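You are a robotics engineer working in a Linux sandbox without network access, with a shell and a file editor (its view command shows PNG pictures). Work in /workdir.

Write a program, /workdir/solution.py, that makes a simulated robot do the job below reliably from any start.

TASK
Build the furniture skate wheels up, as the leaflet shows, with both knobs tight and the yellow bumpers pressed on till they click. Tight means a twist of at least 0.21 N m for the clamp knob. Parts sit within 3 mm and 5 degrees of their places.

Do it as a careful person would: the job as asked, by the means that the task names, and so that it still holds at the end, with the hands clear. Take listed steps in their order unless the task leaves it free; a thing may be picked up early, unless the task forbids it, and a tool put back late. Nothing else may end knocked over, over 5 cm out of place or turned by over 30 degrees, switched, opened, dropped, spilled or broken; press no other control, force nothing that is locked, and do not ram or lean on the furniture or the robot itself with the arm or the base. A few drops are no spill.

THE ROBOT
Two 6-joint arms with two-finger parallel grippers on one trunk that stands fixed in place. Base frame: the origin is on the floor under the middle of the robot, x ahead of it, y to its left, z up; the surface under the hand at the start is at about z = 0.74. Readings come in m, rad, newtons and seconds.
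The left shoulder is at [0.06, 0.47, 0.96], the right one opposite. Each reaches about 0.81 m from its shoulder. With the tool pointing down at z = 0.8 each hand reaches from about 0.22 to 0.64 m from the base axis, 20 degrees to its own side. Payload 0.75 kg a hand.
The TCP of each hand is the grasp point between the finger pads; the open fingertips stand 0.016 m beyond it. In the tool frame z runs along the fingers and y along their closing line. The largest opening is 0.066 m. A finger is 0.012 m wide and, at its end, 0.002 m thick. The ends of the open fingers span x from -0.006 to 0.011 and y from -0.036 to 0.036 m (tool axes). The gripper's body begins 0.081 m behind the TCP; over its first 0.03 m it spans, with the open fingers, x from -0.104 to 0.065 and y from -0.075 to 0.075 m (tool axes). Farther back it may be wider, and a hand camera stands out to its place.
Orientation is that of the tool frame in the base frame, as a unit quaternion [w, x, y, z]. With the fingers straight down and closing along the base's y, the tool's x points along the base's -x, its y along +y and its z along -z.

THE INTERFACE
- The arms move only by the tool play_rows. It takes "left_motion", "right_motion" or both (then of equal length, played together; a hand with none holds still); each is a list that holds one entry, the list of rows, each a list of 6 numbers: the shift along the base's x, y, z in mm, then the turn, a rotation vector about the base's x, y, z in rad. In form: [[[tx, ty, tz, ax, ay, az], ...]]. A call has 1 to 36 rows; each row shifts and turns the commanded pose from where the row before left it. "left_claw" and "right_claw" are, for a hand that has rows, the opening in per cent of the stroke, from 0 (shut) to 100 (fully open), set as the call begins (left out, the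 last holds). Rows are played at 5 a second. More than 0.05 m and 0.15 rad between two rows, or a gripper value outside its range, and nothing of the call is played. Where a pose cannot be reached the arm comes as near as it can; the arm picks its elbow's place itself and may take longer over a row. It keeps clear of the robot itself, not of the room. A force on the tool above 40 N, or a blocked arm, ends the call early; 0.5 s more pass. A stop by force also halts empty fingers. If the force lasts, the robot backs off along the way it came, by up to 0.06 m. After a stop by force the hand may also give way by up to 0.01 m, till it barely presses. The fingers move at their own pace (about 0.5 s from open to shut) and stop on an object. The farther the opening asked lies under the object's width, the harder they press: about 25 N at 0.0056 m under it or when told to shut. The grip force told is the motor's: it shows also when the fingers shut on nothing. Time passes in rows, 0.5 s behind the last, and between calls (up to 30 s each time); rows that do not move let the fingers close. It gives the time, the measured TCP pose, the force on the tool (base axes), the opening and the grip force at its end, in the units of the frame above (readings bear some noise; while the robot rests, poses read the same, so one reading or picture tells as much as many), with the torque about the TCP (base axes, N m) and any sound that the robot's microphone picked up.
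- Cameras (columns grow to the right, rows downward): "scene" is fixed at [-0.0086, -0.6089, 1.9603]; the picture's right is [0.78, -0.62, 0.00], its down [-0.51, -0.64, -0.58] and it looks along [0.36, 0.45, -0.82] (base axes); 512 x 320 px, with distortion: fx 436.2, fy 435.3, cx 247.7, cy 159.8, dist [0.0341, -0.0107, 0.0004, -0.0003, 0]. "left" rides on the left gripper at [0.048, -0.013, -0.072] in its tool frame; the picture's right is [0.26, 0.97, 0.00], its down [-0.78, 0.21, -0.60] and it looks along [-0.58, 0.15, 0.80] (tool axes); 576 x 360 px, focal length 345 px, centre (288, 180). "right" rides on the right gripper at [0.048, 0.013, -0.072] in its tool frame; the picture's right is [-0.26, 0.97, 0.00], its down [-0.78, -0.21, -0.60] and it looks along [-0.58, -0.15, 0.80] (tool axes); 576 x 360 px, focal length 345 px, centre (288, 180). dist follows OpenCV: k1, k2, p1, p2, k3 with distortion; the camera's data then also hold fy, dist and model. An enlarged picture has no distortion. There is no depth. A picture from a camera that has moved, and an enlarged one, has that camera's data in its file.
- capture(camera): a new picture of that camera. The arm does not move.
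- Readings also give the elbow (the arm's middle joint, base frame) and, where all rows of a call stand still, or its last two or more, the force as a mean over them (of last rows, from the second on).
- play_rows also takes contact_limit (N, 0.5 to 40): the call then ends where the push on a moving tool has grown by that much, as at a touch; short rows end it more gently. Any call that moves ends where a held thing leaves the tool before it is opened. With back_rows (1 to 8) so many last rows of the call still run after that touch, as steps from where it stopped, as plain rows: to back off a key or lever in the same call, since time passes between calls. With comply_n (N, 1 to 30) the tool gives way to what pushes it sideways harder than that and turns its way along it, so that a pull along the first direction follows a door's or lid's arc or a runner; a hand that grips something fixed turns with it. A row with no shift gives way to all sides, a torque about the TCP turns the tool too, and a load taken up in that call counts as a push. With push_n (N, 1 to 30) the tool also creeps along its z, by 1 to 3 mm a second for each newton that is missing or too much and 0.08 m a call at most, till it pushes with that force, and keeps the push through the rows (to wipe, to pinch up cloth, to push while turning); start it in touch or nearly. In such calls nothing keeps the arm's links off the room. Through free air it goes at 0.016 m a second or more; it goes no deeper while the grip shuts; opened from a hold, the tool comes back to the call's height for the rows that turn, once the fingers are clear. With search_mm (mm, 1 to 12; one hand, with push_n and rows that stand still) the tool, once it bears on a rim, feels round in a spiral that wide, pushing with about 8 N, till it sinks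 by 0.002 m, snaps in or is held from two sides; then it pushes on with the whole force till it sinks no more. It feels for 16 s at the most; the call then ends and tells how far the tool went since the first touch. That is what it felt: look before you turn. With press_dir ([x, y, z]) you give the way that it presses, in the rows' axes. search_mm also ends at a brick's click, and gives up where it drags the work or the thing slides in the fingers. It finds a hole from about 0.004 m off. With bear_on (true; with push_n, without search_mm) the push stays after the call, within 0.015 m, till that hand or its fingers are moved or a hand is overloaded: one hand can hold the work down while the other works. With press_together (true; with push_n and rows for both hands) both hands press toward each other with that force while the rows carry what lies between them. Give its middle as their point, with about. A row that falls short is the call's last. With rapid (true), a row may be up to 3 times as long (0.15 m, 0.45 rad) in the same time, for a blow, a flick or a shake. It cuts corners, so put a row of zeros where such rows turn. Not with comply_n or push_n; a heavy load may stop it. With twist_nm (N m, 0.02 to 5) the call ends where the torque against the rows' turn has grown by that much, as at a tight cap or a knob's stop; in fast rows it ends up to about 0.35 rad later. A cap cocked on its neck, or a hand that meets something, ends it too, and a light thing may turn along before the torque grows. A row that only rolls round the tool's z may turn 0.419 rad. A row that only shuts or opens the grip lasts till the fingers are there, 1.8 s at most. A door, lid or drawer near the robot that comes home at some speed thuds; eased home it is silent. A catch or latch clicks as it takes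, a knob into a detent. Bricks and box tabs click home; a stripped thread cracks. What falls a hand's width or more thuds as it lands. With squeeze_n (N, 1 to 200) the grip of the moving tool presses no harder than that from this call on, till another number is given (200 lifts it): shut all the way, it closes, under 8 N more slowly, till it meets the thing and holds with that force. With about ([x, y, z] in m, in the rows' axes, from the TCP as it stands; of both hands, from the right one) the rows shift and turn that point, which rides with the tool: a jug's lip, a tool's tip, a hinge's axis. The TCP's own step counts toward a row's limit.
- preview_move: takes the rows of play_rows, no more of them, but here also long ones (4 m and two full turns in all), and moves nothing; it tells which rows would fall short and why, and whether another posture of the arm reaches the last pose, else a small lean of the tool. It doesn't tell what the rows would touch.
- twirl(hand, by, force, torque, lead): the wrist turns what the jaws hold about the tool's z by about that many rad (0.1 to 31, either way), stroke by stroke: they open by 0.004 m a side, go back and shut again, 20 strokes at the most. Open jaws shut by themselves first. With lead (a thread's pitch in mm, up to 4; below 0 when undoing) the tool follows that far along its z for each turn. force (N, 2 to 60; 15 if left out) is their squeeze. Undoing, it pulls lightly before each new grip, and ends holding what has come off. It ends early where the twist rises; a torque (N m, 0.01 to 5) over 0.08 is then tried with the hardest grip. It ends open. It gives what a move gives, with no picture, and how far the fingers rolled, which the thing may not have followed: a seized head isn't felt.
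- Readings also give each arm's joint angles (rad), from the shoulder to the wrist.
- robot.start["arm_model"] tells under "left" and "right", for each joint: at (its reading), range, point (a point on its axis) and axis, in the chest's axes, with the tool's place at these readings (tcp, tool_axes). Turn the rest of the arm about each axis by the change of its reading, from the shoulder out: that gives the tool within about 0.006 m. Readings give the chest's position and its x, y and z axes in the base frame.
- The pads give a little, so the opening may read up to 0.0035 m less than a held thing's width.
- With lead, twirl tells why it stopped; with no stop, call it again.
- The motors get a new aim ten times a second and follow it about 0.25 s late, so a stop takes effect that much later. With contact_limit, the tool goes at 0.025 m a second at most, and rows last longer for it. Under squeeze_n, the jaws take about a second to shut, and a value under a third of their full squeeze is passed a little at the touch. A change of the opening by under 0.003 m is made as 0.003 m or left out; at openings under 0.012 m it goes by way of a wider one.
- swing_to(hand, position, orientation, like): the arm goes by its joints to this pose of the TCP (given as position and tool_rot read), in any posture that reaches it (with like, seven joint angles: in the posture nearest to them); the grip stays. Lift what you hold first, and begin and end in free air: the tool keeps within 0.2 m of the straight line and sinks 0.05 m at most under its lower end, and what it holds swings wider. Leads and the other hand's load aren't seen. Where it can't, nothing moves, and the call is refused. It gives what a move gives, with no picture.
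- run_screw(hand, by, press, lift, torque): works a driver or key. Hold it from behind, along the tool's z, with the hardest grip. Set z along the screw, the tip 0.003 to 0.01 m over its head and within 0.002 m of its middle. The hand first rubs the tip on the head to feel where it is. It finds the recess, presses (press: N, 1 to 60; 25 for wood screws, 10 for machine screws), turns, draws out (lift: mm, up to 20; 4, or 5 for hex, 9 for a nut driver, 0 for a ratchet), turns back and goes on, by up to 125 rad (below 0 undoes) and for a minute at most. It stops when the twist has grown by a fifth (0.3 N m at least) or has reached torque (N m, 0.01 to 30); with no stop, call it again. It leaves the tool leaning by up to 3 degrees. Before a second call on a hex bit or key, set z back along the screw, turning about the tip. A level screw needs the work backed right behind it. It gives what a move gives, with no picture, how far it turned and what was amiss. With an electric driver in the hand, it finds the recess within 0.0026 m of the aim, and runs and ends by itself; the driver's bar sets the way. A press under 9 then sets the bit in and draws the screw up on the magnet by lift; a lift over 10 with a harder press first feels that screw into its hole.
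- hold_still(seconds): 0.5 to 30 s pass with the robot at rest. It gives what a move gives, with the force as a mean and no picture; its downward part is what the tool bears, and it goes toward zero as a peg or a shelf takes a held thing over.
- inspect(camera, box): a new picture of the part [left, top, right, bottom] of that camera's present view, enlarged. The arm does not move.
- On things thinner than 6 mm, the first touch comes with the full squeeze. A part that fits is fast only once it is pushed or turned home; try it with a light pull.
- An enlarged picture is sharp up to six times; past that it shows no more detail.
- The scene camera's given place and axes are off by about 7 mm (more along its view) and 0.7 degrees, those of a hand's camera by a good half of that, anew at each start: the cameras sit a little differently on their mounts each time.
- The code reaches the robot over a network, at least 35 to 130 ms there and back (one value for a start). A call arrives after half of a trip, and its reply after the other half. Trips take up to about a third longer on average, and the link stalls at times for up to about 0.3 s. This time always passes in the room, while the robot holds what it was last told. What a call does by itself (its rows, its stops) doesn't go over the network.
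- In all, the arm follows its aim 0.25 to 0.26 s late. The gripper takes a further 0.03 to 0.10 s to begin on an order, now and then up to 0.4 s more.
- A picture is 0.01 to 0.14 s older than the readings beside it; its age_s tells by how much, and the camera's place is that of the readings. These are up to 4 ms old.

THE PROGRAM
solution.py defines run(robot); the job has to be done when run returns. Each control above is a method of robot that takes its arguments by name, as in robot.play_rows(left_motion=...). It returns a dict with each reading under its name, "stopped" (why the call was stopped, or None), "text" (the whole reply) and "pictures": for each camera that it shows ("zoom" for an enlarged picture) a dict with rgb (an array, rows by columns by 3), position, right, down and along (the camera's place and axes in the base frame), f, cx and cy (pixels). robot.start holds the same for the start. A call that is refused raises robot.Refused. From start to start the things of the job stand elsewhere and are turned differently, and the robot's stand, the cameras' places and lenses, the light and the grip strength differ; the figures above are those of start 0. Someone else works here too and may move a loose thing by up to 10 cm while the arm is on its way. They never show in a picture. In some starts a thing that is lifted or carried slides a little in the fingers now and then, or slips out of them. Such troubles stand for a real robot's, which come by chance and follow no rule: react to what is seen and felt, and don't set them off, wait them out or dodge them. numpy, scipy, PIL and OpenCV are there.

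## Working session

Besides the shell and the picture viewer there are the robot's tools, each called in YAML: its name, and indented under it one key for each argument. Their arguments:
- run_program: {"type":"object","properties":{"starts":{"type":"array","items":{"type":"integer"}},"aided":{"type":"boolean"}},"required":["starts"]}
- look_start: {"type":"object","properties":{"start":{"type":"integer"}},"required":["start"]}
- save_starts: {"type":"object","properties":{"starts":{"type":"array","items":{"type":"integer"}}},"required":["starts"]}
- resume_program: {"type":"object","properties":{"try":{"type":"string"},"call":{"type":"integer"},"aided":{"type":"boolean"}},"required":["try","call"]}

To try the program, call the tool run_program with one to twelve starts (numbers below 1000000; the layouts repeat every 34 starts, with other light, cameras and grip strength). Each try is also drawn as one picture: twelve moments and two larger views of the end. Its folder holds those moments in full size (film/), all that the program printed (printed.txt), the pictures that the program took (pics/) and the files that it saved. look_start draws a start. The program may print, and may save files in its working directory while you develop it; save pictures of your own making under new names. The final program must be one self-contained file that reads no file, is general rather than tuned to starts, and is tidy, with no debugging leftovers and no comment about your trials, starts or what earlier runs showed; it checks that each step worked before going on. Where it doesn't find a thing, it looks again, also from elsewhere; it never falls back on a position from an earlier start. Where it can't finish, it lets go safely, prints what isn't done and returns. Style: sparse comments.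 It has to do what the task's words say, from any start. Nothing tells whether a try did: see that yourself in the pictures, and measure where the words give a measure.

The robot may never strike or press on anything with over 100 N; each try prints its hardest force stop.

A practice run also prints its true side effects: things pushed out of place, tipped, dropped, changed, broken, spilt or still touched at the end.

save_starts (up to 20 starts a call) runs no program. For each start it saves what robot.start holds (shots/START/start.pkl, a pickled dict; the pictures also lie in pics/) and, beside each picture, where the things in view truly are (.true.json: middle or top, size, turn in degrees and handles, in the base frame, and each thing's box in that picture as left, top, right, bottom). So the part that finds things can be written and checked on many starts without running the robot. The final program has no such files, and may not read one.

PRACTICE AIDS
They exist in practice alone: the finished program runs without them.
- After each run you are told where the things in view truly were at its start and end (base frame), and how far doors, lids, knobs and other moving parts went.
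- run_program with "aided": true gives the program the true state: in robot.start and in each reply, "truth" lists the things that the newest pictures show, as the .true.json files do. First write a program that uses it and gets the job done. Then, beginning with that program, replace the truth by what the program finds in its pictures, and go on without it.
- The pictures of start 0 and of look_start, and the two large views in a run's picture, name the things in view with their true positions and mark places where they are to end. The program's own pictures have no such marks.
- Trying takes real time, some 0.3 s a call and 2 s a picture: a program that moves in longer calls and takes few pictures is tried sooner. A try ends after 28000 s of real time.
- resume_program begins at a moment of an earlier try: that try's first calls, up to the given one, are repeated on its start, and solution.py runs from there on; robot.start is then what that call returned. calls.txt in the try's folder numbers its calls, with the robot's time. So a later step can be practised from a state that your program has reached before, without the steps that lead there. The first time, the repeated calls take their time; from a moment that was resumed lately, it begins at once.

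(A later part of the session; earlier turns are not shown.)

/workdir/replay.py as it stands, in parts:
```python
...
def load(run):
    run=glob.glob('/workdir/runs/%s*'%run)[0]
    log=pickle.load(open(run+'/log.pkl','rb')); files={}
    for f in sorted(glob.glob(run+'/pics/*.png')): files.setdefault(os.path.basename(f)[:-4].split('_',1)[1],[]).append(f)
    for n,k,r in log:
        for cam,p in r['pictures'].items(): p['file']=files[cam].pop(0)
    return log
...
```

```bash
cd /workdir; cat src/f_job.py
```

```text
# ---------------------------------------------------------------- the job

MAT_TINT = np.array([-0.01, -0.10])
SURVEY = np.array([(-90, 300), (60, 300), (-20, 420), (130, 400), (-170, 250), (110, 200), (-120, 430),
                   (-40, 90), (90, 80), (-190, 80), (-260, 330), (20, 520)]) * MM
TIGHT = 0.45


def note(*words):
    pass


class Eyes:
    """Keeps track of the bench and of the parts on it."""

    def __init__(self, robot):
        self.robot = robot
        self.arms = [Arm(robot, side) for side in HANDS]
        self.parts, self.bench, self.active = [], BENCH, None

    def loose(self, kind=None):
        held = [arm.held for arm in self.arms]
        return [p for p in self.parts if kind in (None, p.kind) and p.seat is None and p not in held]

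    def use(self, arm):
        if self.active not in (None, arm):
            self.park(self.active)
        self.active = arm

    def park(self, arm):
        q = np.array([-0.15 * arm.sign, -0.25, 1.9, 0, 1.35, np.clip(arm.q[5], -2.7, 2.7)])
        arm.travel(arm.tool(q))

    def look(self, arm, shot=None):
        """A new picture, with the hand's pose set right by what it shows of the bench."""
        view = arm.view(shot or arm.shoot())
        tool, doubt, pair = arm.tool(), arm.doubt(), view.screens[0][0]
        view.screens += [(p.kind.solids, p.T) for p in self.loose()]
        if arm.held:
            view.screens.append((arm.held.kind.solids, tool @ arm.held.grip))
        view.pivot, view.cov, ahead = tool[:3, 3], doubt, view.on_level(view.centre, 0)
        size = np.sqrt(np.trace(view.doubt_at(ahead)[:3, :3]))
        offsets = [(0, 0)] if size < 7 * MM else grid((0, -1, 1), (0, -1, 1)) * min(size, 15 * MM)
        fit = max((Fit([view], self.bench, np.eye(4), doubt, view.pivot, reaches(view, ahead, 2.5 * size),
                       start=np.r_[d, 0, 0, 0, 0]) for d in offsets), key=lambda f: f.count)
        view.anchored = fit.share > 0.45 and fit.count > 30
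        note("look", arm, view, fit)
        if view.anchored:
            view.T, view.cov = inv(fit.T) @ view.T, fit.cov
            arm.learn(inv(fit.T) @ tool, fit.cov)
        view.screens = [(pair, arm.tool()), ([s for s in self.bench if s.bulky], np.eye(4))]
        return view

    def balance(self, arm, view):
        """Takes the camera's colour cast from the mat."""
        P = grid(np.arange(-140, 141, 10), np.arange(-420, 421, 10), [-20]) * MM
        uv = view.project(P)
        u, v = uv[view.holds(uv) & ~view.hidden(P, view.screens)].astype(int).T
        if len(u) > 50:
            arm.cast = np.median(view.tints[v, u], 0) - MAT_TINT

    def scan(self, view, known=()):
        """Brings the list of loose parts up to date, but for the known ones; returns those that the view shows."""
        seen = list(known)
        for kind in KINDS:
            done = [p for p in self.parts if p.kind is kind and (p.seat is not None or p in known)]
            for outline, p in patches(view, kind, done):
                if not view.holds(outline, 2).all() and any(norm(q.middle - p) < 0.05 for q in self.loose(kind)):
                    continue
                fit = find(view, kind, outline, p)
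                note("found", kind, view, fit)
                if fit.score > (0.6 if fit.shown > 0.95 else 0.8) and fit.shown > 0.7:
                    seen.append(self.enter(kind, fit, known))
        for part in self.loose():
            if part not in seen and self.gone(view, part):
                note("gone", part.kind.name, part.middle)
                self.parts.remove(part)
        return seen

    def gone(self, view, part):
        P = apply(part.T, part.kind.solids[0].corners[::5] / 2 + part.kind.middle / 2)
        uv, others = view.project(P), [(p.kind.solids, p.T) for p in self.loose() if p is not part]
        if not view.holds(uv, 15).all() or view.hidden(P, view.screens + others).any():
            return False
        u, v = uv.astype(int).T
        return view.maps[part.kind.colour][v, u].mean() < 0.08

    def enter(self, kind, fit, known):
        new = Part(kind, fit.T)
        new.rank = fit.rank + fit.shown
        for part in self.loose(kind):
            if norm(part.middle - new.middle) < 26 * MM:
                same = norm(part.middle - new.middle) < 8 * MM
                if part not in known and not (same and part.rank > new.rank):
                    part.T, part.rank, part.checked = new.T, new.rank, False
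                return part
        self.parts.append(new)
        return new

    def update(self, view, part):
        """Finds a part again about where it was; tells whether it is there."""
        fit = refind(view, part.kind, part.T)
        note("refit", part.kind, view, fit)
        if fit.score > 0.62:
            part.T, part.rank = fit.T, 3
        return fit.score > 0.62

    def begin(self):
        """Each arm finds its camera's place, the deck, and the parts on its side."""
        for arm in self.arms:
            calibrated = arm.calibrate(self.robot.start["pictures"][arm.side])
            self.park(arm)
            if not calibrated:
                arm.calibrate(arm.shoot())
        for arm in self.arms:
            self.use(arm)
            for x, y in ((0.5, 0.17), (0.56, 0.1), (0.45, 0.25), (0.58, 0.25)):
                arm.base = np.eye(4)
                arm.travel(arm.overview(np.array([x, y * arm.sign]), 1.14))
                shot = arm.shoot()
                arm.base = inv(find_deck(arm.view(shot)))
                view = self.look(arm, shot)
                if view.anchored:
                    self.balance(arm, view)
                    break
            else:
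                raise Setback("the deck was not found")
            for n, at in enumerate(SURVEY[:7]):
                here = [p.kind for p in self.parts if p.T[1, 3] * arm.sign > 0]
                if n >= 2 and all(2 * here.count(kind) >= len(kind.seats) for kind in KINDS):
                    break
                self.survey(arm, at * (1, arm.sign))

    def survey(self, arm, at):
        self.use(arm)
        arm.travel(arm.overview(at, 0.28), **arm.claw(0.066))
        return self.scan(self.look(arm))

    def search(self, kind, near):
        """Looks about a point, and then all over the bench, until another part of a kind shows."""
        known = self.loose(kind)
        places = sorted(np.vstack([SURVEY, SURVEY * (1, -1)]), key=lambda at: (at[1] * near[1] < 0, norm(at - near[:2])))
        for at in [near[:2]] + places:
            self.survey(self.arms[int(at[1] < 0)], at)
            if any(p not in known for p in self.loose(kind)):
                return

    def check_ends(self, arm, part):
        """Looks at an end of a fallen bumper, to tell on which side its hole is."""
        poses = (part.T @ BUMPERS.grasps[::2] @ pose(np.array([60, 0, -100]) * MM)).reshape(-1, 4, 4)
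        facing = abs(unit(apply(poses, arm.mount[:3, 3]) - part.middle) @ part.T[:3, 2])
        cost = abs(facing - 0.8) + abs(poses[:, 2, 1]) + (1 + poses[:, 2, 2]) / 2
        fine = (arm.spare(arm.joints(poses)) > 0.05) & (apply(poses, gripper(0.066)[::4])[..., 2].min(1) > 0.03)
        self.use(arm)
        for T in poses[fine][np.argsort(cost[fine])][:30:10]:
            if room(T[None], gripper(0.066), self.obstacles(part)) > 0:
                arm.travel(T, **arm.claw(0.066))
                view = self.look(arm)
                if not self.update(view, part):
                    break
                self.orient(view, part)
                if part.checked:
                    break
        part.checked = True

    def orient(self, view, part):
        end, hole = hollow_face(view, part.T)
        if end and hole != (end < 0):
            part.T = part.T @ about(rot(0, np.pi), BUMPERS.middle)
        part.checked |= end != 0

    def obstacles(self, part=None):
        fixed = [s for s in self.bench + AROUND if s not in BOARD + DECK[:1]]
        return [(fixed, np.eye(4))] + [(p.kind.solids, p.T) for p in self.loose() if p is not part]


class Planner(Eyes):
    """Chooses the arm, the part and the grasp."""

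    def options(self, arm, part, T=None, guide=0.0):
        return Options(arm, part.kind, part.T if T is None else T, self.obstacles(part), T is not None, guide)

    def spots(self, arm, part):
        """Poses on free, flat places in which to set a part down for a new grasp, the handiest first."""
        kind, shoulder = part.kind, apply(arm.base, arm.chain.shoulder)
        P = np.vstack([grid(np.arange(-100, 101, 40), np.r_[-380:-200:40, 220:390:40], [0]),
                       grid([-215], np.arange(-360, 361, 60), [0]), grid((-50, 0, 50), [0], [0])]) * MM
        P = [p for p in P if all(norm((p - q.middle)[:2]) > kind.radius + q.kind.radius + 12 * MM
                                 for q in self.parts if q is not part)]
        P.sort(key=lambda p: abs(norm((p - shoulder)[:2]) - 0.47) + 0.2 * norm(p - part.middle))
        stances = [(np.eye(3), (30, -30, 60, -60, 0) if kind.period == np.pi else (0,))]
        if lean_of(part.T) > 1:
            stances += [(R, (180, 150, 210, 90, -90)) for R in kind.falls[:1] if kind is not CASTORS]
            stances += [(rot(1, a), (0, 180)) for a in (15 * DEG,) if kind is CASTORS]
        for R, turns in stances:
            for p in P[:8]:
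                heading = np.arctan2(p[1] - shoulder[1], p[0] - shoulder[0])
                for turn in turns:
                    yield kind.resting(rot(2, heading + arm.sign * turn * DEG) @ R, p)[0]

    def plan(self, kind, seat):
        """The next transfer toward a seat: arm, part, goal, and the grasps to pick and to put."""
        loose = self.loose(kind)
        for parts in [p for p in loose if p.T[1, 3] * seat[1, 3] > 0], loose:
            best = self.cheapest(parts, seat)
            if np.isfinite(best[0]):
                note("plan", kind, seat, best)
                return best[1:]
        raise Setback("no way was found to bring it there")

    def cheapest(self, parts, seat):
        best, staged = (np.inf,), []
        for part in parts:
            for arm in self.arms:
                picks, puts = self.options(arm, part), self.options(arm, part, seat, part.kind.guide)
                cost, first, last = picks.pair(puts)
                best = min(best, (cost + part.setbacks, arm, part, seat, first, last), key=lambda plan: plan[0])
                staged.append((picks, puts, arm, part))
        if not staged:
            return best
        floor, puts, setter = min(((puts.least(), puts, arm) for _, puts, arm, _ in staged), key=lambda s: s[0])
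        for picks, _, arm, part in sorted(staged, key=lambda s: s[0].least() + s[3].setbacks + (s[2] is not setter)):
            least = picks.least() + floor + part.setbacks + 2.5 + 3 * part.moves
            for spot in self.spots(setter, part):
                if best[0] <= least + 1:
                    break
                cost, first, last = picks.pair(self.options(arm, part, spot))
                if cost + floor + 2.5 < best[0]:
                    onward = min(self.options(setter, part, spot).pair(puts)[0], 20 + 10 * lean_of(spot))
                    cost += onward + part.setbacks + 1.5 + 3 * part.moves
                    best = min(best, (cost, arm, part, spot, first, last), key=lambda plan: plan[0])
        return best

    def sweep(self, arm, knob, seat):
        """The longest clockwise stroke about a knob, as poses of the tool in the seat's frame."""
        best, bodies = [], self.obstacles(knob)
        for tilt in sorted(range(-50, 51, 5), key=abs):
            poses = grasps(19, 6, [tilt], np.arange(720, 0, -10))[0]
            q = arm.joints(seat @ poses)
            fine = (arm.spare(q) > 0.05) & (arm.spare(arm.joints(raised(seat @ poses, 20 * MM))) > 0.01)
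            fine &= abs(np.diff(q, axis=0, prepend=q[:1])).max(1) < 0.6
            if fine.any():
                fine[fine] = room(seat @ poses[fine], gripper(46 * MM), bodies) > 0
            runs = ndimage.label(fine)[0]
            for k in range(1, runs.max() + 1):
                run = poses[runs == k]
                n = min(len(run) if len(run) < 7 else (len(run) - 1) // 6 * 6 + 1, 19)
                if n > len(best):
                    best = run[(len(run) - n) // 2:][:n]
        return best


class Job(Planner):
    """Handles the parts."""

    def pick(self, arm, part, grasp):
        kind, planned = part.kind, part.T
        self.use(arm)
        arm.travel(planned @ grasp @ BACK_OFF, **arm.claw(kind.opening(grasp)))
        view = self.look(arm)
        there = self.update(view, part)
        if part not in self.scan(view, [part] * there):
            if part in self.parts:
                self.parts.remove(part)
            self.lost = planned[:3, 3]
            raise Setback("it is no longer where it was")
        if kind is BUMPERS:
            self.orient(view, part)
        T = kind.like(part.T, planned)
        moved, target = gap(planned, T), T @ grasp
        if (norm(moved[:3]) > 12 * MM or norm(moved[3:]) > 12 * DEG or arm.spare(arm.joints(target)) < -0.04
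                or room(target[None], gripper(kind.opening(grasp)), self.obstacles(part)) < -3 * MM):
            raise Setback("it lies otherwise than it seemed")
        arm.line(raised(target, 6 * MM))
        arm.ease(target)
        width = arm.grip(0)
        note("width", width)
        if not -9 * MM < width - kind.span(grasp) < 3 * MM:
            arm.grip(kind.opening(grasp))
            arm.line(arm.tool() @ BACK_OFF)
            raise Setback("the fingers did not close on it")
        part.grip = inv(arm.tool()) @ T @ pose(R=rot(2, kind.askew(grasp)))
        part.grip[1, 3] -= apply(part.grip @ grasp, PAD)[1]
        arm.held, part.origin = part, arm.tool()
        arm.line(raised(arm.tool(), 25 * MM), 12 * MM, touching=True)

    def in_hand(self, arm):
        """Looks where the hand is and how the part sits in the fingers."""
        part, kind = arm.held, arm.held.kind
        if arm.width < 12 * MM:
            raise Setback("it slipped out of the fingers")
        view = self.look(arm)
        tool = arm.tool()
        guess, axes = tool @ part.grip, tool[:3, :3]
        turn = (4 if kind.period == np.pi else 2) * DEG
        fits = [fit_part(view, kind, T, spread(np.array([2.5, 1, 2.5]) * MM, turn, axes), 4 * MM)
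                for T in [guess] + [hanging(guess)] * (kind is CASTORS)]
        if max(f.score for f in fits) < 0.7:
            pivots = [about(exp(axes[:, 1] * a * DEG), apply(tool, PAD)) for a in (0, -15, 15, -30, 30)]
            wide = spread(np.array([6, 1.5, 6]) * MM, np.array([5, 10, 5]) * DEG, axes)
            for T in pivots:
                fits.append(fit_part(view, kind, T @ guess, wide, 9 * MM))
                fits[-1].score -= 0.08
        fit = max(fits, key=lambda f: f.score)
        note("held", kind, view, fit)
        if fit.score > 0.4:
            part.grip = inv(tool) @ fit.T
        return fit.score > 0.4

    def aimed(self, arm, tool, goal):
        """The tool's pose, near the given one, that brings the held part to goal."""
        return goal @ inv(arm.held.kind.like(tool @ arm.held.grip, goal)) @ tool

    def miss(self, arm, goal):
        return arm.held.kind.miss(arm.tool() @ arm.held.grip, goal)

    def align(self, arm, goal, height):
        """Brings the held part square over its goal."""
        kind, hover = arm.held.kind, raised(goal, height)
        for n in range(4):
            target = self.aimed(arm, arm.tool(), goal)
            if (arm.spare(arm.joints(target)) < -0.06
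                    or room(target[None], gripper(arm.width), self.obstacles()) < -3.5 * MM):
                raise Setback("it has shifted too far in the fingers")
            arm.descend(raised(target, height))
            seen = self.in_hand(arm)
            miss = self.miss(arm, hover)
            note("hover", miss)
            square = norm(miss[3:]) < ((1.3 if kind.period == np.pi else 2.5) + 0.4 * n) * DEG
            if seen and square and norm(miss[:2]) < 4 * MM and miss[2] < 6 * MM:
                return
        raise Setback("it could not be brought over its place")

    def lower(self, arm, goal, guide):
        """Lets the held part down in steps, steered until it meets its pins; returns the height that is left."""
        miss, waits = self.miss(arm, goal)[:3], 0
        asked = -miss[2]
        while asked > -2.5 * MM and -miss[2] - asked < 5 * MM and -miss[2] > 0.3 * MM:
            height = -miss[2]
            free = height > guide + 1.2 * MM
            step = min((7 if not -6 * MM < height - guide < 14 * MM else 4) * MM, asked + 2.6 * MM)
            if guide and free and height < guide + 6 * MM and norm(miss[:2]) > 1.1 * MM and waits < 3:
                step, waits = 0.6 * MM, waits + 1
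            arm.steer(apply(arm.tool(), arm.held.grip[:3, 3]), np.r_[0.8 * free * miss[:2], -step], height - step < guide + MM)
            miss, asked = self.miss(arm, goal)[:3], asked - step
            if -miss[2] > guide + 3 * MM:
                asked = max(asked, -miss[2] - 3 * MM)
            note("step", miss, asked)
        return -miss[2]

    def insert(self, arm, seat):
        kind = arm.held.kind
        goal, guide = raised(seat, kind.rest), kind.guide - kind.rest
        for n in range(5):
            self.align(arm, goal, guide + 12 * MM)
            left = self.lower(arm, goal, guide)
            if left < (min(3 * MM, guide / 2) if n < 2 else guide - 2.5 * MM):
                return
            arm.line(raised(arm.tool(), guide - left + 25 * MM), 10 * MM, touching=True)
            self.in_hand(arm)
        raise Setback("it does not go onto its pins")

    def release(self, arm):
        """Lets go, backs off and looks where the part has come to rest."""
        part, arm.held = arm.held, None
        part.T = arm.tool() @ part.grip
        arm.grip(arm.width + 12 * MM)
        arm.line(arm.tool() @ BACK_OFF, 12 * MM, touching=True)
        view = self.look(arm)
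        if not self.update(view, part) and part not in self.scan(view):
            if part in self.parts:
                self.parts.remove(part)
            self.lost = part.middle
            raise Setback("it is not where it was put")

    def transfer(self, arm, part, goal, first, last, seat):
        kind = part.kind
        self.pick(arm, part, first)
        guide = kind.guide if goal is seat else 0
        if kind is CASTORS and abs(part.T[2, 0]) < 0.5:
            part.grip = inv(goal @ last) @ hanging(goal @ last @ part.grip)
        arm.travel(self.aimed(arm, goal @ last, raised(goal, guide + 40 * MM)))
        self.in_hand(arm)
        if goal is seat:
            self.insert(arm, seat)
            if kind is BUMPERS:
                part.home = self.press(arm)
            if kind is KNOBS:
                self.start_thread(arm, seat)
        else:
            part.moves += 1
            arm.descend(self.aimed(arm, arm.tool(), raised(goal, 10 * MM)))
            self.lower(arm, goal, 0)
        self.release(arm)

    def press(self, arm):
        """Pushes straight down, ever harder, until the bumper snaps home."""
        here = np.array([arm.q] * 2)
        for force in range(10, 35, 4):
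            stopped = arm.follow(here, True, (force - 2, force), may_stop=True)
            note("press", force, arm.sounds)
            if stopped or arm.sounds:
                break
        if not stopped:
            arm.follow(np.array([arm.q] * 2), True, (force / 2, 0))
        return "snap" in arm.sounds or "click" in arm.sounds

    def press_on_top(self, bumper, seat):
        """Presses a bumper that sits on its peg with the shut fingertips."""
        puts = [self.options(arm, bumper, seat) for arm in self.arms]
        arm, put = min(zip(self.arms, puts), key=lambda pair: pair[1].least())
        R = put.poses.reshape(-1, 4, 4)[put.cost.argmin(), :3, :3]
        target = pose(apply(seat, UP * 23 * MM) - R @ (3 * MM, 0, 16 * MM), R)
        self.use(arm)
        arm.travel(raised(target, 40 * MM), **arm.claw(0))
        self.look(arm)
        arm.descend(raised(target, 8 * MM))
        arm.ease(raised(target, -2 * MM))
        bumper.home = self.press(arm)
        arm.line(arm.tool() @ BACK_OFF, touching=True)
        arm.grip(0.05)
        self.update(self.look(arm), bumper)

    def start_thread(self, arm, seat):
        """Gives the knob, just set on its stud, a first part of a turn."""
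        poses = seat @ pose(R=rot(2, -np.arange(5, 65, 5) * DEG)) @ inv(seat) @ arm.tool()
        fine = (arm.spare(arm.joints(poses)) > 0.02) & (room(poses, gripper(43 * MM), self.obstacles()) > 0)
        poses = poses[np.logical_and.accumulate(fine)]
        note("start", len(poses) * 5)
        if len(poses):
            arm.trace(arm.posture(poses), 10 * MM, touching=True, push=3)

    def tighten(self, arm, seat):
        """Turns on in small steps with the full grip; tells whether the twist became high enough."""
        arm.grip(0)
        start = arm.tool()
        for angle in np.arange(3, 40, 3) * DEG:
            T = seat @ pose(R=rot(2, -angle)) @ inv(seat) @ start
            if arm.spare(arm.joints(T)) < -0.02:
                break
            arm.follow(arm.posture(T[None])[1:], True)
            note("twist", arm, T)
            if arm.roll_torque > TIGHT:
                return True
        return False

    def screw(self, knob, seat):
        """Runs a knob down its stud, stroke by stroke, and tightens it."""
        arm, stroke = max(((arm, self.sweep(arm, knob, seat)) for arm in self.arms), key=lambda pair: len(pair[1]))
        if len(stroke) < 3:
            raise Setback("there is no room to turn it")
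        self.use(arm)
        arm.travel(raised(seat, 45 * MM) @ stroke[0], **arm.claw(46 * MM))
        sweep, unseen = (len(stroke) - 1) * 10, np.inf
        note("sweep", arm.side, sweep, np.arccos(-stroke[0][2, 2]) / DEG)
        for _ in range(3600 // sweep):
            if unseen >= 360:
                unseen = 0
                if not (self.update(self.look(arm), knob) and knob.sits(seat, 10 * MM)):
                    raise Setback("it has come off its stud")
            poses = raised(seat, np.clip(knob.T[2, 3] - seat[2, 3] - MM, 0, 6 * MM)) @ stroke
            arm.line(raised(poses[0], 5 * MM), 10 * MM)
            arm.ease(poses[0])
            if 22 * MM < arm.grip(0, 10) < 35 * MM:
                stopped = arm.trace(arm.posture(poses[1:]), 20 * MM, touching=True, push=2, may_stop=True, twist_nm=0.15)
                note("stroke", arm, poses[-1])
                unseen += sweep
                knob.home = (stopped or arm.roll_torque > 0.15) and self.tighten(arm, seat)
            else:
                unseen = np.inf
            arm.grip(46 * MM)
            if knob.home:
                arm.line(raised(arm.tool(), 30 * MM), 12 * MM, touching=True)
                self.update(self.look(arm), knob)
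                return
            back = poses[:norm(gap(arm.tool()[None], poses)[:, 3:]).argmin() + 1][::-1]
            arm.trace(arm.posture(raised(back, np.minimum(np.arange(1, len(back) + 1) * 7, 20) * MM)), 30 * MM)
        raise Setback("it does not come tight")

    def recover(self):
        """After a setback: puts back what the hand holds and notes what it has dropped."""
        arm = self.active
        arm.rest(1.0)
        part = arm.held
        if part and arm.width < 12 * MM:
            self.parts.remove(part)
            self.lost, arm.held = arm.tool()[:3, 3], None
        elif part:
            part.setbacks += 1
            arm.travel(raised(part.origin, 25 * MM))
            arm.descend(raised(part.origin, 12 * MM))
            self.lower(arm, part.origin @ part.grip, 0)
            self.release(arm)
        else:
            arm.grip(max(arm.width + 6 * MM, 46 * MM))

    def advance(self, kind, seat):
        """Takes the next step toward filling a seat."""
        part = next((p for p in self.loose(kind) if p.sits(seat, kind.rest and kind.rest + 2 * MM)), None)
        if self.lost is not None or not self.loose(kind):
            near, self.lost = seat[:3, 3] * (0, 3, 0) if self.lost is None else self.lost, None
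            self.search(kind, near)
        elif not part:
            arm, part, goal, first, last = self.plan(kind, seat)
            if kind is BUMPERS and lean_of(part.T) > 1 and not part.checked:
                self.check_ends(arm, part)
            else:
                arm.sounds, part.home = "", False
                self.transfer(arm, part, goal, first, last, seat)
        elif kind is KNOBS and not part.home:
            self.screw(part, seat)
        elif kind is BUMPERS and not part.home:
            self.press_on_top(part, seat)
        elif kind is KNOBS and not part.sits(seat, MM):
            raise Setback("it is tight, but not down on its bar")
        else:
            part.seat = seat
            part.T = kind.like(seat, part.T)
            self.bench = self.bench + [s.moved(part.T) for s in kind.solids]

    def vacant(self, kind):
        return [seat for seat in kind.seats if not any(p.seat is seat for p in self.parts)]

    def build(self):
        self.lost = None
        self.begin()
        for kind in KINDS:
            seats = sorted(kind.seats, key=lambda T: (-T[1, 3] * self.active.sign, -T[0, 3]))
            for _ in range(10 + 6 * len(seats)):
                try:
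                    self.advance(kind, seats[0])
                except Setback as why:
                    print("%s: %s" % (kind.name, why))
                    if "no way" in str(why):
                        seats = seats[1:] + seats[:1]
                    try:
                        self.recover()
                    except Setback as why:
                        print("%s: %s" % (kind.name, why))
                seats = [seat for seat in seats if any(seat is T for T in self.vacant(kind))]
                if not seats:
                    break
            else:
                raise Setback("a %s could not be fitted" % kind.name)
        self.park(self.active)


def run(robot):
    Job(robot).build()
```

```bash
cd /workdir; cat replay.py fake.py show.py dev.py collect.py; ls runs
```

```text
"""Feeds a run's logged replies back to the program (the run's own copy, or the present one)."""
import pickle,glob,os,sys,cv2,numpy as np,types,io,contextlib
class End(BaseException): pass
def load(run):
    run=glob.glob('/workdir/runs/%s*'%run)[0]
    log=pickle.load(open(run+'/log.pkl','rb')); files={}
    for f in sorted(glob.glob(run+'/pics/*.png')): files.setdefault(os.path.basename(f)[:-4].split('_',1)[1],[]).append(f)
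    for n,k,r in log:
        for cam,p in r['pictures'].items(): p['file']=files[cam].pop(0)
    return log
def filled(r): return dict(r,pictures={c:dict(p,rgb=cv2.imread(p['file'])[:,:,::-1].copy()) for c,p in r['pictures'].items()})
class Replay:
    replay=True
    class Refused(Exception): pass
    def __init__(s,log,upto=None): s.log=log; s.i=0; s.upto=upto or len(log); s.start=filled(log[0][2])
    def __getattr__(s,name):
        def call(**k):
            s.i+=1
            if s.i>=min(len(s.log),s.upto+1): raise End
            if s.log[s.i][0]!=name: print('DIVERGED at',s.i,file=sys.stderr); raise End
            return filled(s.log[s.i][2])
        return call
def play(run,hook=None,upto=None,src=None,quiet=True):
    src=src or glob.glob('/workdir/runs/%s*/solution.py'%run)[0]
    m=types.ModuleType('m'); exec(compile(open(src).read(),src,'exec'),m.__dict__)
    if hook: m.HOOK.append(lambda what,*a:hook(m,len(m._R[0].log)-1,what,*a))
    try:
        with contextlib.redirect_stdout(io.StringIO() if quiet else sys.stdout): m.run(Replay(load(run),upto))
    except End: pass
    return m
"""A kinematic stand-in with a crude renderer-free world: checks planning only."""
from dev import *
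def world(s):
    d=pickle.load(open(f'shots/{s}/start.pkl','rb'))
    class R: start=d
    job=Job(R)
    for a in job.arms: a.base=inv(deck_pose(s)); a.mount=inv(a.read)@View(d['pictures'][a.side]).T
    for n,c,yaw,tilt in truth_parts(s):
        k=[k for k in KINDS if k.name==n][0]; R_=rot(2,(yaw+90)*DEG)
        if tilt>60: R_=rot(1,-np.pi/2) if k is BUMPERS else rot(0,np.pi/2*-np.sign(c[1]))
        elif tilt>6:
            j=0 if abs(abs(c[0])-.153)<abs(abs(c[1])-.439) else 1
            R_=exp(np.cross(UP,np.eye(3)[j]*np.sign(c[j]))*tilt*DEG)@R_
        T=pose(c,R_)@pose(-UP*CENTRE[n]*MM); job.parts.append(Part(k,k.resting(R_,apply(T,k.middle))[0]))
    return job
if __name__=='__main__':
    import sys,time
    for s in map(int,sys.argv[1:]):
        job=world(s); out=[]; t=time.time()
        for kind in KINDS:
            for seat in sorted(kind.seats,key=lambda T:(-T[1,3],-T[0,3])):
                o=kind.name[0] if kind is not KNOBS else 'K'
                for _ in range(3):
                    try: arm,part,goal,first,last=job.plan(kind,seat)
                    except Setback as e: o+='XXX'; break
                    except ValueError: o+='none'; break
                    sg=lambda T:np.arccos(-T[2,2])/DEG*np.sign(T[2,0])
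                    o+='%s%s%.0f/%.0f'%('' if arm.sign*seat[1,3]>0 else '!','' if goal is seat else '*',sg(part.T@first),sg(goal@last)); part.T=goal
                    part.moves+=1
                    if goal is seat: part.seat=seat; job.bench=job.bench+[x.moved(goal) for x in kind.solids]; break
                    o+='>'
                if kind is KNOBS: o+='s%d'%max(10*len(job.sweep(a,part,seat))-10 for a in job.arms)
                out.append(o)
        print(s,' '.join(out),'%.0fs'%(time.time()-t))
import replay,cv2,sys,numpy as np
log=replay.load(sys.argv[1]); ids=[int(a) for a in sys.argv[2:]]; ims=[]
for i in ids:
    while not log[i][2]['pictures']: i+=1
    im=cv2.imread(list(log[i][2]['pictures'].values())[0]['file']); cv2.putText(im,str(i),(5,20),0,0.7,(0,255,0),2); ims.append(im)
n=3 if len(ims)>4 else 2
ims+=[ims[0]*0]*(-len(ims)%n)
cv2.imwrite('v/m.png',np.vstack([np.hstack(ims[i:i+n]) for i in range(0,len(ims),n)]))
from sol import *
import pickle,json,glob
from montage import montage
np.set_printoptions(precision=2,suppress=True,linewidth=200)
def draw(view,bodies,s=1.0,gamma=0.8,crop=None):
    im=(255*(view.rgb/255)**gamma).astype(np.uint8)[:,:,::-1]
    o=np.zeros(2)
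    if crop is not None:
        x0,y0,x1,y1=[int(c) for c in crop]; x0=max(x0,0);y0=max(y0,0); im=im[y0:y1,x0:x1]; o=np.array([x0,y0])
    im=cv2.resize(im,None,fx=s,fy=s,interpolation=cv2.INTER_CUBIC)
    for k,b in enumerate(bodies):
        Q,n,w,st=view.outline(b[0],b[1])
        col=b[2] if len(b)>2 else [(0,255,0),(255,0,255),(255,255,0),(0,0,255)][k%4]
        for u in (view.project(apply(b[1],Q))+0.5-o)*s-0.5: cv2.circle(im,(int(u[0]*16),int(u[1]*16)),int(10 if s>1.4 else 6),col,-1,cv2.LINE_AA,4)
    return im
def tool(r,h):
    q=r[h+'_tool_rot']; return pose(r[h+'_position'],Rotation.from_quat([q[1],q[2],q[3],q[0]]).as_matrix())
def hand_shots(path):
    log=pickle.load(open(path,'rb')); last=None; out=[]
    for n,k,r in log:
        if 'left_position' in r: last=r
        if n=='start': out+=[(h,r['pictures'][h],r) for h in HANDS]
        elif k.get('camera') in HANDS: out.append((k['camera'],list(r['pictures'].values())[0],last))
    return out
DECKS={**{s:(535,-20) for s in (0,1,9,13,19,20,25,31,32,33)},**{s:(535,30) for s in (2,10,14)},**{s:(585,30) for s in (3,7,11,15,16,22,26,28,29,30)},**{s:(535,-70) for s in (4,5,8,12,17,18,24)},6:(635,80),21:(585,-20),27:(585,-20),23:(535,-120)}
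def deck_pose(s): return pose([DECKS[s%34][0]/1000,DECKS[s%34][1]/1000,0.775])
from scipy.spatial import cKDTree
def tune(make,params,items,free=None,rounds=4,reach=3,cov=None,sig=1.0,pose_prior=None,verbose=True):
    """items: list of [view,T,(extra)] ; make(params,extra)->solids. Joint fit of the shape parameters and poses."""
    free=free or list(params); cov=spread(0.01,0.1) if cov is None else cov
    for rnd in range(rounds):
        H=np.eye(len(free))/sig**2*0.05; g=np.zeros(len(free)); cache={}; tot=0;sq=0;sh=[]
        for it in items:
            v,T=it[:2]; ex=it[2] if len(it)>2 else None
            if ex not in cache: cache[ex]=[make(params,ex)]+[make({**params,k:params[k]+0.3},ex) for k in free]
            S=cache[ex]
            guess=T if pose_prior is None else it[3]
            f=Fit([v],S[0],T,cov,reaches=(reach+2,reach,2)); it[1]=T=f.T; sh.append(f.share)
            Q,n,w,st=v.outline(S[0],T)
            if len(Q)<10: continue
            P=apply(T,Q); uv=v.project(P); off,clear=v.edges(uv,n,st,reach)
            w=w*clear/(1+(off/1.5)**2)**2
            Jp=np.array([((v.project(apply(twist(np.eye(6)[i]*1e-5,T[:3,3]),P))-uv)*n).sum(1)/1e-5 for i in range(6)]).T
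            Js=[]
            for S2 in S[1:]:
                Q2,n2,_,_=v.outline(S2,T); uv2=v.project(apply(T,Q2))
                d,j=cKDTree(np.c_[Q2*1000,n2*8]).query(np.c_[Q*1000,n*8])
                Js.append(np.where(d<3,((uv2[j]-uv)*n2[j]).sum(1),0)/0.3)
            Js=np.array(Js).T
            Pi=np.linalg.inv(cov); A=(Jp.T*w)@Jp+Pi; B=(Jp.T*w)@Js; gp=(Jp.T*w)@off
            if pose_prior is not None: gp=gp+Pi@gap(T,guess)
            H+=(Js.T*w)@Js-B.T@np.linalg.solve(A,B); g+=(Js.T*w)@off-B.T@np.linalg.solve(A,gp)
            tot+=w.sum(); sq+=(w*off**2).sum()
        d=np.linalg.solve(H,g)
        for k,x in zip(free,d): params[k]+=float(np.clip(x,-1.5,1.5))
        if verbose and rnd in(0,rounds-1): print('rms %.2f share %.2f'%((sq/tot)**.5,np.mean(sh)),' '.join(f'{k}={params[k]:.2f}±{s:.2f}' for k,s in zip(free,np.sqrt(np.diag(np.linalg.inv(H))))))
    return params
def mount_of(start,h):
    v=View(start['pictures'][h]); T=tool(start,h); F=fingers(start[h+'_gripper_width'])
    f=max((Fit([v],F,T@pose(np.array(o)*MM),spread(0.004,0.004),v.T[:3,3],reaches=(24,12,8,5,3)) for o in [(0,0,0),(0,0,5),(0,0,-5)]),key=lambda f:f.share)
    return inv(f.T)@v.T
def bench_views(path,s,hands=HANDS,skip_start=True):
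    log=pickle.load(open(path,'rb')); M={h:mount_of(log[0][2],h) for h in HANDS}; out=[]
    for h,shot,r in hand_shots(path)[2 if skip_start else 0:]:
        if h not in hands: continue
        T=tool(r,h); v=View(shot,T@M[h]); v.screens=[(fingers(r[h+'_gripper_width']+0.0005),T)]
        out.append((h,v,r))
    return out,M
def truth_parts(s):
    seen={}
    for c in ['scene','left','right']:
        for t in json.load(open(f'shots/{s%34}/pics/000_{c}.true.json'))['things']:
            if 'yaw' in t and 'skate' not in t['name']: seen[(t['name'],tuple(t['centre']))]=t
    D=inv(deck_pose(s))
    return [(t['name'].replace('corner ',''),apply(D,t['centre']),t['yaw'],t['tilt']) for t in seen.values()]
def mkview(d):
    v=View(d['shot'],d['cam'],np.array(d['tint'])-(-0.01,-0.10) if np.ndim(d['tint']) else (0,0)); v.screens=[(fingers(d['w']+0.0005),d['tool']),(DECK[:1],np.eye(4))]; return v
CENTRE={'castor':21.5,'keeper bar':6,'clamp knob':13,'bumper':10}
KIND={k.name:k for k in KINDS}
def view_of(d,held=True):
    v=View(dict(rgb=d['rgb'],f=d['f'],cx=d['c'][0],cy=d['c'][1]),d['cam'],d['cast']); v.screens=[(fingers(d['w']+0.0005),d['tool'])]
    if held: v.screens+=[(KIND[n].solids,T) for w,n,T,s in d['parts'][-1:] if w=='held']
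    return v
def marks(view,solids,T,s=1.5,im=None):
    if im is None: im=cv2.resize((255*(view.rgb/255)**0.8).astype(np.uint8)[:,:,::-1],None,fx=s,fy=s,interpolation=cv2.INTER_CUBIC)
    Q,n,w,st=view.outline(solids,T)
    if len(Q):
        uv=view.project(apply(T,Q)); off,clear=view.edges(uv,n,st,2)
        for u,o,c in zip((uv+0.5)*s-0.5,off,clear): cv2.circle(im,(int(u[0]*16),int(u[1]*16)),14,(0,255,0) if c>0.5 and abs(o)<1.3 else (0,0,255) if c>0.5 else (255,0,0),-1,cv2.LINE_AA,4)
    return im
def sheet(ims,n=2,name='v/m.png'):
    ims=list(ims); ims+=[ims[0]*0]*(-len(ims)%n); cv2.imwrite(name,np.vstack([np.hstack(ims[i:i+n]) for i in range(0,len(ims),n)]))
import replay,pickle,sys,numpy as np
def collect(run):
    out=[]; last={}
    def hook(m,i,what,*a):
        if what=='look':
            arm,view,fit=a; last.update(i=i,arm=arm,view=view)
            cam=m.inv(fit.T)@view.T if view.anchored else view.T
            out.append(dict(i=i,run=run,side=arm.side,rgb=view.rgb.astype(np.uint8),f=view.f,c=view.centre+0.5,cam=cam,tool=cam@m.inv(arm.mount),w=arm.width,cast=arm.cast.copy(),parts=[],share=fit.share))
        elif what in('held','refit','found'):
            kind,view,fit=a; out[-1]['parts'].append((what,kind.name,fit.T,fit.score))
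    replay.play(run,hook); return out
if __name__=='__main__':
    D=sum((collect(r) for r in sys.argv[2:]),[]); pickle.dump(D,open(sys.argv[1],'wb')); print(len(D))
    for d in D:
        print(d['run'][-3:],d['i'],'%.2f'%d['share'],[(w,n[:4],(T[:3,3]*1000).round().astype(int).tolist()) for w,n,T,s in d['parts'] if w!='found'],end='; ')
002_start1
004_start11
005_start11
006_start1
007_start12
007_start14
007_start23
007_start29
007_start4
007_start6
008_start11
009_start1
010_start1
010_start5
011_start1
012_start1
012_start13
012_start19
012_start9
013_start1
013_start3
013_start4
013_start5
```

View /workdir/start0/pics/000_scene.png

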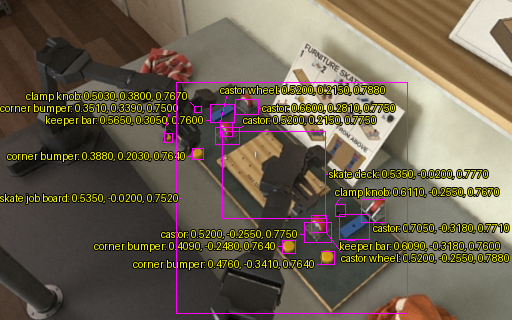

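```bash
cd /workdir; python3 - <<'E'
import pickle,replay
log=replay.load('013_start1')
for i in (0,1,5): 
    n,k,r=log[i]; print(n,{a:(b if a not in('text','arm_model','pictures') else '..') for a,b in r.items()})
n,k,r=[l for l in log if l[0]=='capture'][0]; print({a:b for a,b in r.items()})
import cv2,numpy as np
E
python3 show.py 013_start1 4 8 12 20; tail -40 runs/013_start1/printed.txt | head -5; grep -v '^$' runs/013_start1/printed.txt | cut -c1-200 | head -60
```

```text
start {'stopped': None, 'text': '..', 'time': 0.0, 'left_position': [0.3975, 0.1241, 0.9687], 'left_tool_rot': [-0.005, 0.002, 1.0, 0.007], 'left_force': [0.3, -1.0, 0.1], 'left_wrist_torque': [0.01, -0.01, 0.03], 'left_gripper_width': 0.0659, 'left_grip_force': 0.0, 'left_joint angles': [0.799, 0.469, 0.0, 1.21, -0.002, 1.48, 0.794], 'left_elbow': [0.192, 0.3349, 1.201], 'right_position': [0.2623, -0.12, 1.0695], 'right_tool_rot': [-0.004, -0.002, 1.0, -0.006], 'right_force': [-0.6, -0.4, 0.3], 'right_wrist_torque': [0.04, 0.0, -0.02], 'right_gripper_width': 0.0659, 'right_grip_force': 0.0, 'right_joint angles': [1.045, 0.166, 0.0, 1.328, 0.002, 1.663, 1.042], 'right_elbow': [0.1139, -0.3758, 1.246], 'chest position': [0.0, 0.0001, 0.9599], 'chest axes': [[1.0, 0.0, 0.0], [0.0, 1.0, 0.0], [0.0, 0.0, 1.0]], 'pictures': '..', 'arm_model': '..'}
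play_rows {'stopped': None, 'text': '..', 'time': 2.8, 'left_position': [0.3652, 0.419, 1.0525], 'left_tool_rot': [0.059, -0.315, 0.947, -0.031], 'left_force': [9.1, -1.4, 4.2], 'left_wrist_torque': [-0.02, 0.24, -0.03], 'left_gripper_width': 0.0659, 'left_grip_force': 0.1, 'left_joint angles': [0.166, -0.25, 0.0, 1.871, 0.0, 1.389, 0.806], 'left_elbow': [0.0439, 0.4732, 1.265], 'right_position': [0.2622, -0.12, 1.0695], 'right_tool_rot': [-0.004, -0.002, 1.0, -0.006], 'right_force': [-1.0, -2.1, -1.6], 'right_wrist_torque': [0.11, -0.18, -0.02], 'right_gripper_width': 0.0659, 'right_grip_force': 0.0, 'right_joint angles': [1.045, 0.166, 0.0, 1.328, 0.002, 1.663, 1.042], 'right_elbow': [0.1139, -0.3758, 1.246], "left joints allow a turn about the tool's z of": [3.84, -2.094], 'chest position': [0.0, 0.0001, 0.9599], 'chest axes': [[1.0, 0.0, 0.0], [0.0, 1.0, 0.0], [0.0, 0.0, 1.0]], 'pictures': '..'}
play_rows {'stopped': None, 'text': '..', 'time': 17.1, 'left_position': [0.4384, 0.2769, 0.9764], 'left_tool_rot': [0.021, 0.951, -0.045, 0.306], 'left_force': [9.4, -6.8, 0.2], 'left_wrist_torque': [0.05, 0.19, 0.12], 'left_gripper_width': 0.0659, 'left_grip_force': 0.1, 'left_joint angles': [0.599, -0.049, 0.0, 2.046, -0.478, 0.634, -2.323], 'left_elbow': [0.0969, 0.4449, 1.263], 'right_position': [0.3662, -0.4259, 1.0469], 'right_tool_rot': [0.056, 0.429, 0.901, 0.036], 'right_force': [5.9, 0.6, 1.8], 'right_wrist_torque': [0.05, 0.15, 0.02], 'right_gripper_width': 0.0659, 'right_grip_force': 0.0, 'right_joint angles': [0.145, -0.25, 0.0, 1.89, -0.002, 1.368, 1.033], 'right_elbow': [0.044, -0.4721, 1.2651], "left joints allow a turn about the tool's z of": [0.698, -5.236], 'chest position': [0.0, 0.0001, 0.9599], 'chest axes': [[1.0, 0.0, 0.0], [0.0, 1.0, 0.0], [0.0, 0.0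, 1.0]], 'pictures': '..'}
{'stopped': None, 'text': 'taken', 'taken': '', 'pictures': {'left': {'position': array([0.5055, 0.1844, 1.1304]), 'right': array([ 0.0191, -0.9921,  0.1235]), 'down': array([-0.9983, -0.0121,  0.0565]), 'along': array([-0.0545, -0.1243, -0.9907]), 'f': 345.0, 'cx': 288.0, 'cy': 180.0, 'age_s': 0.049, 'file': '/workdir/runs/013_start1/pics/006_left.png'}}}





  0   0.0   mount left 0.9539978137758912
  1   2.8   mount right 0.9713165671046582
  4  12.6 look left share 0.86 n 422 x [5.5 2.8 1.9 -0.5 -0.6 -3.4] sd [1.0 0.4 0.3 0.1 0.2 0.1]
  6  17.1 look left share 0.85 n 181 x [3.7 2.0 -0.1 -0.2 0.0 -0.5] sd [1.3 1.0 0.6 0.2 0.3 0.1]
  6  17.1   found castor sc 0.98 n 107 shown 1.00 at [-14.8 235.1 -20.7] yaw 0 lean 0.3 x [-1.3 0.3 0.3 -0.2 -0.2 0.0]
  6  17.1   found keeper bar sc 0.61 n 45 shown 0.54 at [0.5 404.3 -21.2] yaw -19 lean 0.2 x [-3.2 2.8 0.0 0.2 -0.0 -18.5]
  6  17.1   found bumper sc 0.87 n 32 shown 1.00 at [-168.7 371.3 -23.4] yaw -3 lean 0.7 x [0.3 0.1 -0.1 0.6 -0.3 -3.2]
  6  17.1   found bumper sc 0.92 n 30 shown 1.00 at [-137.1 235.2 -21.0] yaw -1 lean 0.3 x [-0.1 0.3 0.0 0.1 0.3 -1.2]
  8  19.9 look left share 0.91 n 183 x [0.4 -0.5 -0.3 -0.2 -0.2 -0.1] sd [1.2 1.6 0.3 0.3 0.3 0.1]
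  8  19.9   found castor sc 0.98 n 110 shown 1.00 at [-15.2 235.1 -20.5] yaw -0 lean 0.4 x [1.7 0.4 0.5 0.3 0.2 -0.0]
  8  19.9   found castor sc 0.96 n 116 shown 1.00 at [118.9 270.1 -20.8] yaw 18 lean 0.1 x [-0.8 -0.3 0.2 0.1 0.1 2.6]
  8  19.9   found clamp knob sc 0.68 n 27 shown 1.00 at [131.8 341.2 -21.1] yaw 41 lean 0.0 x [-0.1 -0.0 -0.1 -0.0 -0.0 -4.0]
 10  22.4 look left share 0.96 n 196 x [0.7 -0.1 0.2 -0.0 -0.2 -0.1] sd [1.4 0.6 0.5 0.1 0.3 0.1]
 10  22.4   found castor sc 0.93 n 88 shown 1.00 at [119.3 270.0 -21.1] yaw 17 lean 0.5 x [-1.1 -0.4 -0.1 -0.5 0.2 17.2]
 10  22.4   found castor sc 0.49 n 32 shown 1.00 at [-22.8 593.6 -6.2] yaw 54 lean 95.6 x [-1.9 2.1 0.6 -1.2 -0.9 -5.5]
 10  22.4   found keeper bar sc 1.00 n 116 shown 1.00 at [27.3 395.1 -21.4] yaw 161 lean 0.1 x [-0.3 0.3 -0.2 -0.1 -0.0 -3.6]
 13  32.8 look right share 0.88 n 449 x [3.5 -9.1 2.0 1.0 -0.3 3.2] sd [0.9 0.5 0.4 0.1 0.2 0.0]
 15  37.6 look right share 0.88 n 237 x [5.0 -1.3 -0.5 0.2 -0.0 0.3] sd [1.0 0.8 0.5 0.2 0.2 0.1]
 15  37.6   found castor sc 0.98 n 103 shown 1.00 at [-14.9 -235.0 -20.6] yaw -0 lean 0.1 x [-1.3 -0.5 0.4 -0.1 -0.1 -0.0]
 15  37.6   found keeper bar sc 0.95 n 109 shown 0.88 at [-20.9 -375.7 -21.4] yaw 163 lean 2.1 x [-1.9 -0.4 -0.2 -2.0 0.4 13.1]
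 15  37.6   found bumper sc 0.87 n 28 shown 1.00 at [-179.0 -312.9 -35.0] yaw -4 lean 0.3 x [-0.9 0.3 -0.0 -0.2 0.2 -4.0]
 15  37.6   found bumper sc 0.96 n 30 shown 1.00 at [-105.1 -224.9 -20.9] yaw -0 lean 0.1 x [-0.1 -0.3 0.1 -0.1 0.1 -0.2]
 17  40.1 look right share 0.97 n 215 x [0.4 1.5 -0.8 -0.1 0.1 0.1] sd [1.1 1.4 0.3 0.3 0.3 0.1]
 17  40.1   found castor sc 0.98 n 107 shown 1.00 at [-15.3 -234.9 -20.3] yaw 0 lean 0.4 x [1.3 -0.4 0.7 -0.0 0.4 0.0]
 17  40.1   found castor sc 0.95 n 116 shown 1.00 at [111.8 -312.1 -20.4] yaw 166 lean 0.3 x [-1.4 -0.1 0.6 -0.3 0.1 16.4]
 17  40.1   found keeper bar sc 0.80 n 77 shown 0.72 at [-21.8 -375.3 -21.3] yaw -17 lean 1.3 x [8.8 -6.2 -0.1 -1.1 0.5 -16.9]
 19  42.8 look right share 0.96 n 230 x [0.2 1.0 -0.3 -0.1 -0.0 0.1] sd [1.2 0.5 0.4 0.1 0.2 0.1]
 19  42.8   found castor sc 0.97 n 89 shown 1.00 at [112.0 -312.0 -20.7] yaw 167 lean 0.2 x [-1.8 0.1 0.3 0.2 0.1 1.7]
 19  42.8   found keeper bar sc 1.00 n 104 shown 1.00 at [-20.9 -374.5 -21.4] yaw 163 lean 2.4 x [0.8 0.4 -0.2 2.4 -0.6 -1.9]
 19  42.8   found clamp knob sc 0.76 n 26 shown 1.00 at [62.0 -389.7 -21.0] yaw 26 lean 0.0 x [0.2 0.5 0.0 -0.0 0.0 -19.0]
 19  42.8 PLAN castor [64.0 -85.0 0.0] right cost 0.7 from [112.0 -312.0 -20.7]  lean 30 q [  19   46   76  -28   34 -127] -> lean 30 q [  40   56   52  -25   50 -126]
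 21  46.3 look right share 1.00 n 79 x [-0.9 0.3 -0.5 0.0 0.1 0.1] sd [1.0 1.5 1.6 0.5 0.5 0.2]
 21  46.3   refit castor sc 0.99 n 224 shown 1.00 at [111.8 -312.1 -20.5] yaw 166 lean 0.2 x [-0.2 0.2 0.1 -0.3 0.1 -0.3]
Traceback (most recent call last):
  File "solution.py", line 1600, in run
    try: (globals().get('experiment') or _run)(rec)
         ~~~~~~~~~~~~~~~~~~~~~~~~~~~~~~~~~~~~~^^^^^
  File "solution.py", line 1562, in run
    Job(robot).build()
    ~~~~~~~~~~~~~~~~^^
  File "solution.py", line 1544, in build
    self.advance(kind, seats[0])
    ~~~~~~~~~~~~^^^^^^^^^^^^^^^^
  File "solution.py", line 1522, in advance
    self.transfer(arm, part, goal, first, last, seat)
    ~~~~~~~~~~~~~^^^^^^^^^^^^^^^^^^^^^^^^^^^^^^^^^^^^
  File "solution.py", line 1391, in transfer
    self.pick(arm, part, first)
    ~~~~~~~~~^^^^^^^^^^^^^^^^^^
  File "solution.py", line 1275, in pick
    if part not in self.scan(view, [part] * there):
                                   ~~~~~~~^~~~~~~
TypeError: can't multiply sequence by non-int of type 'numpy.bool'
calls 22 time 46 cpu 12
```

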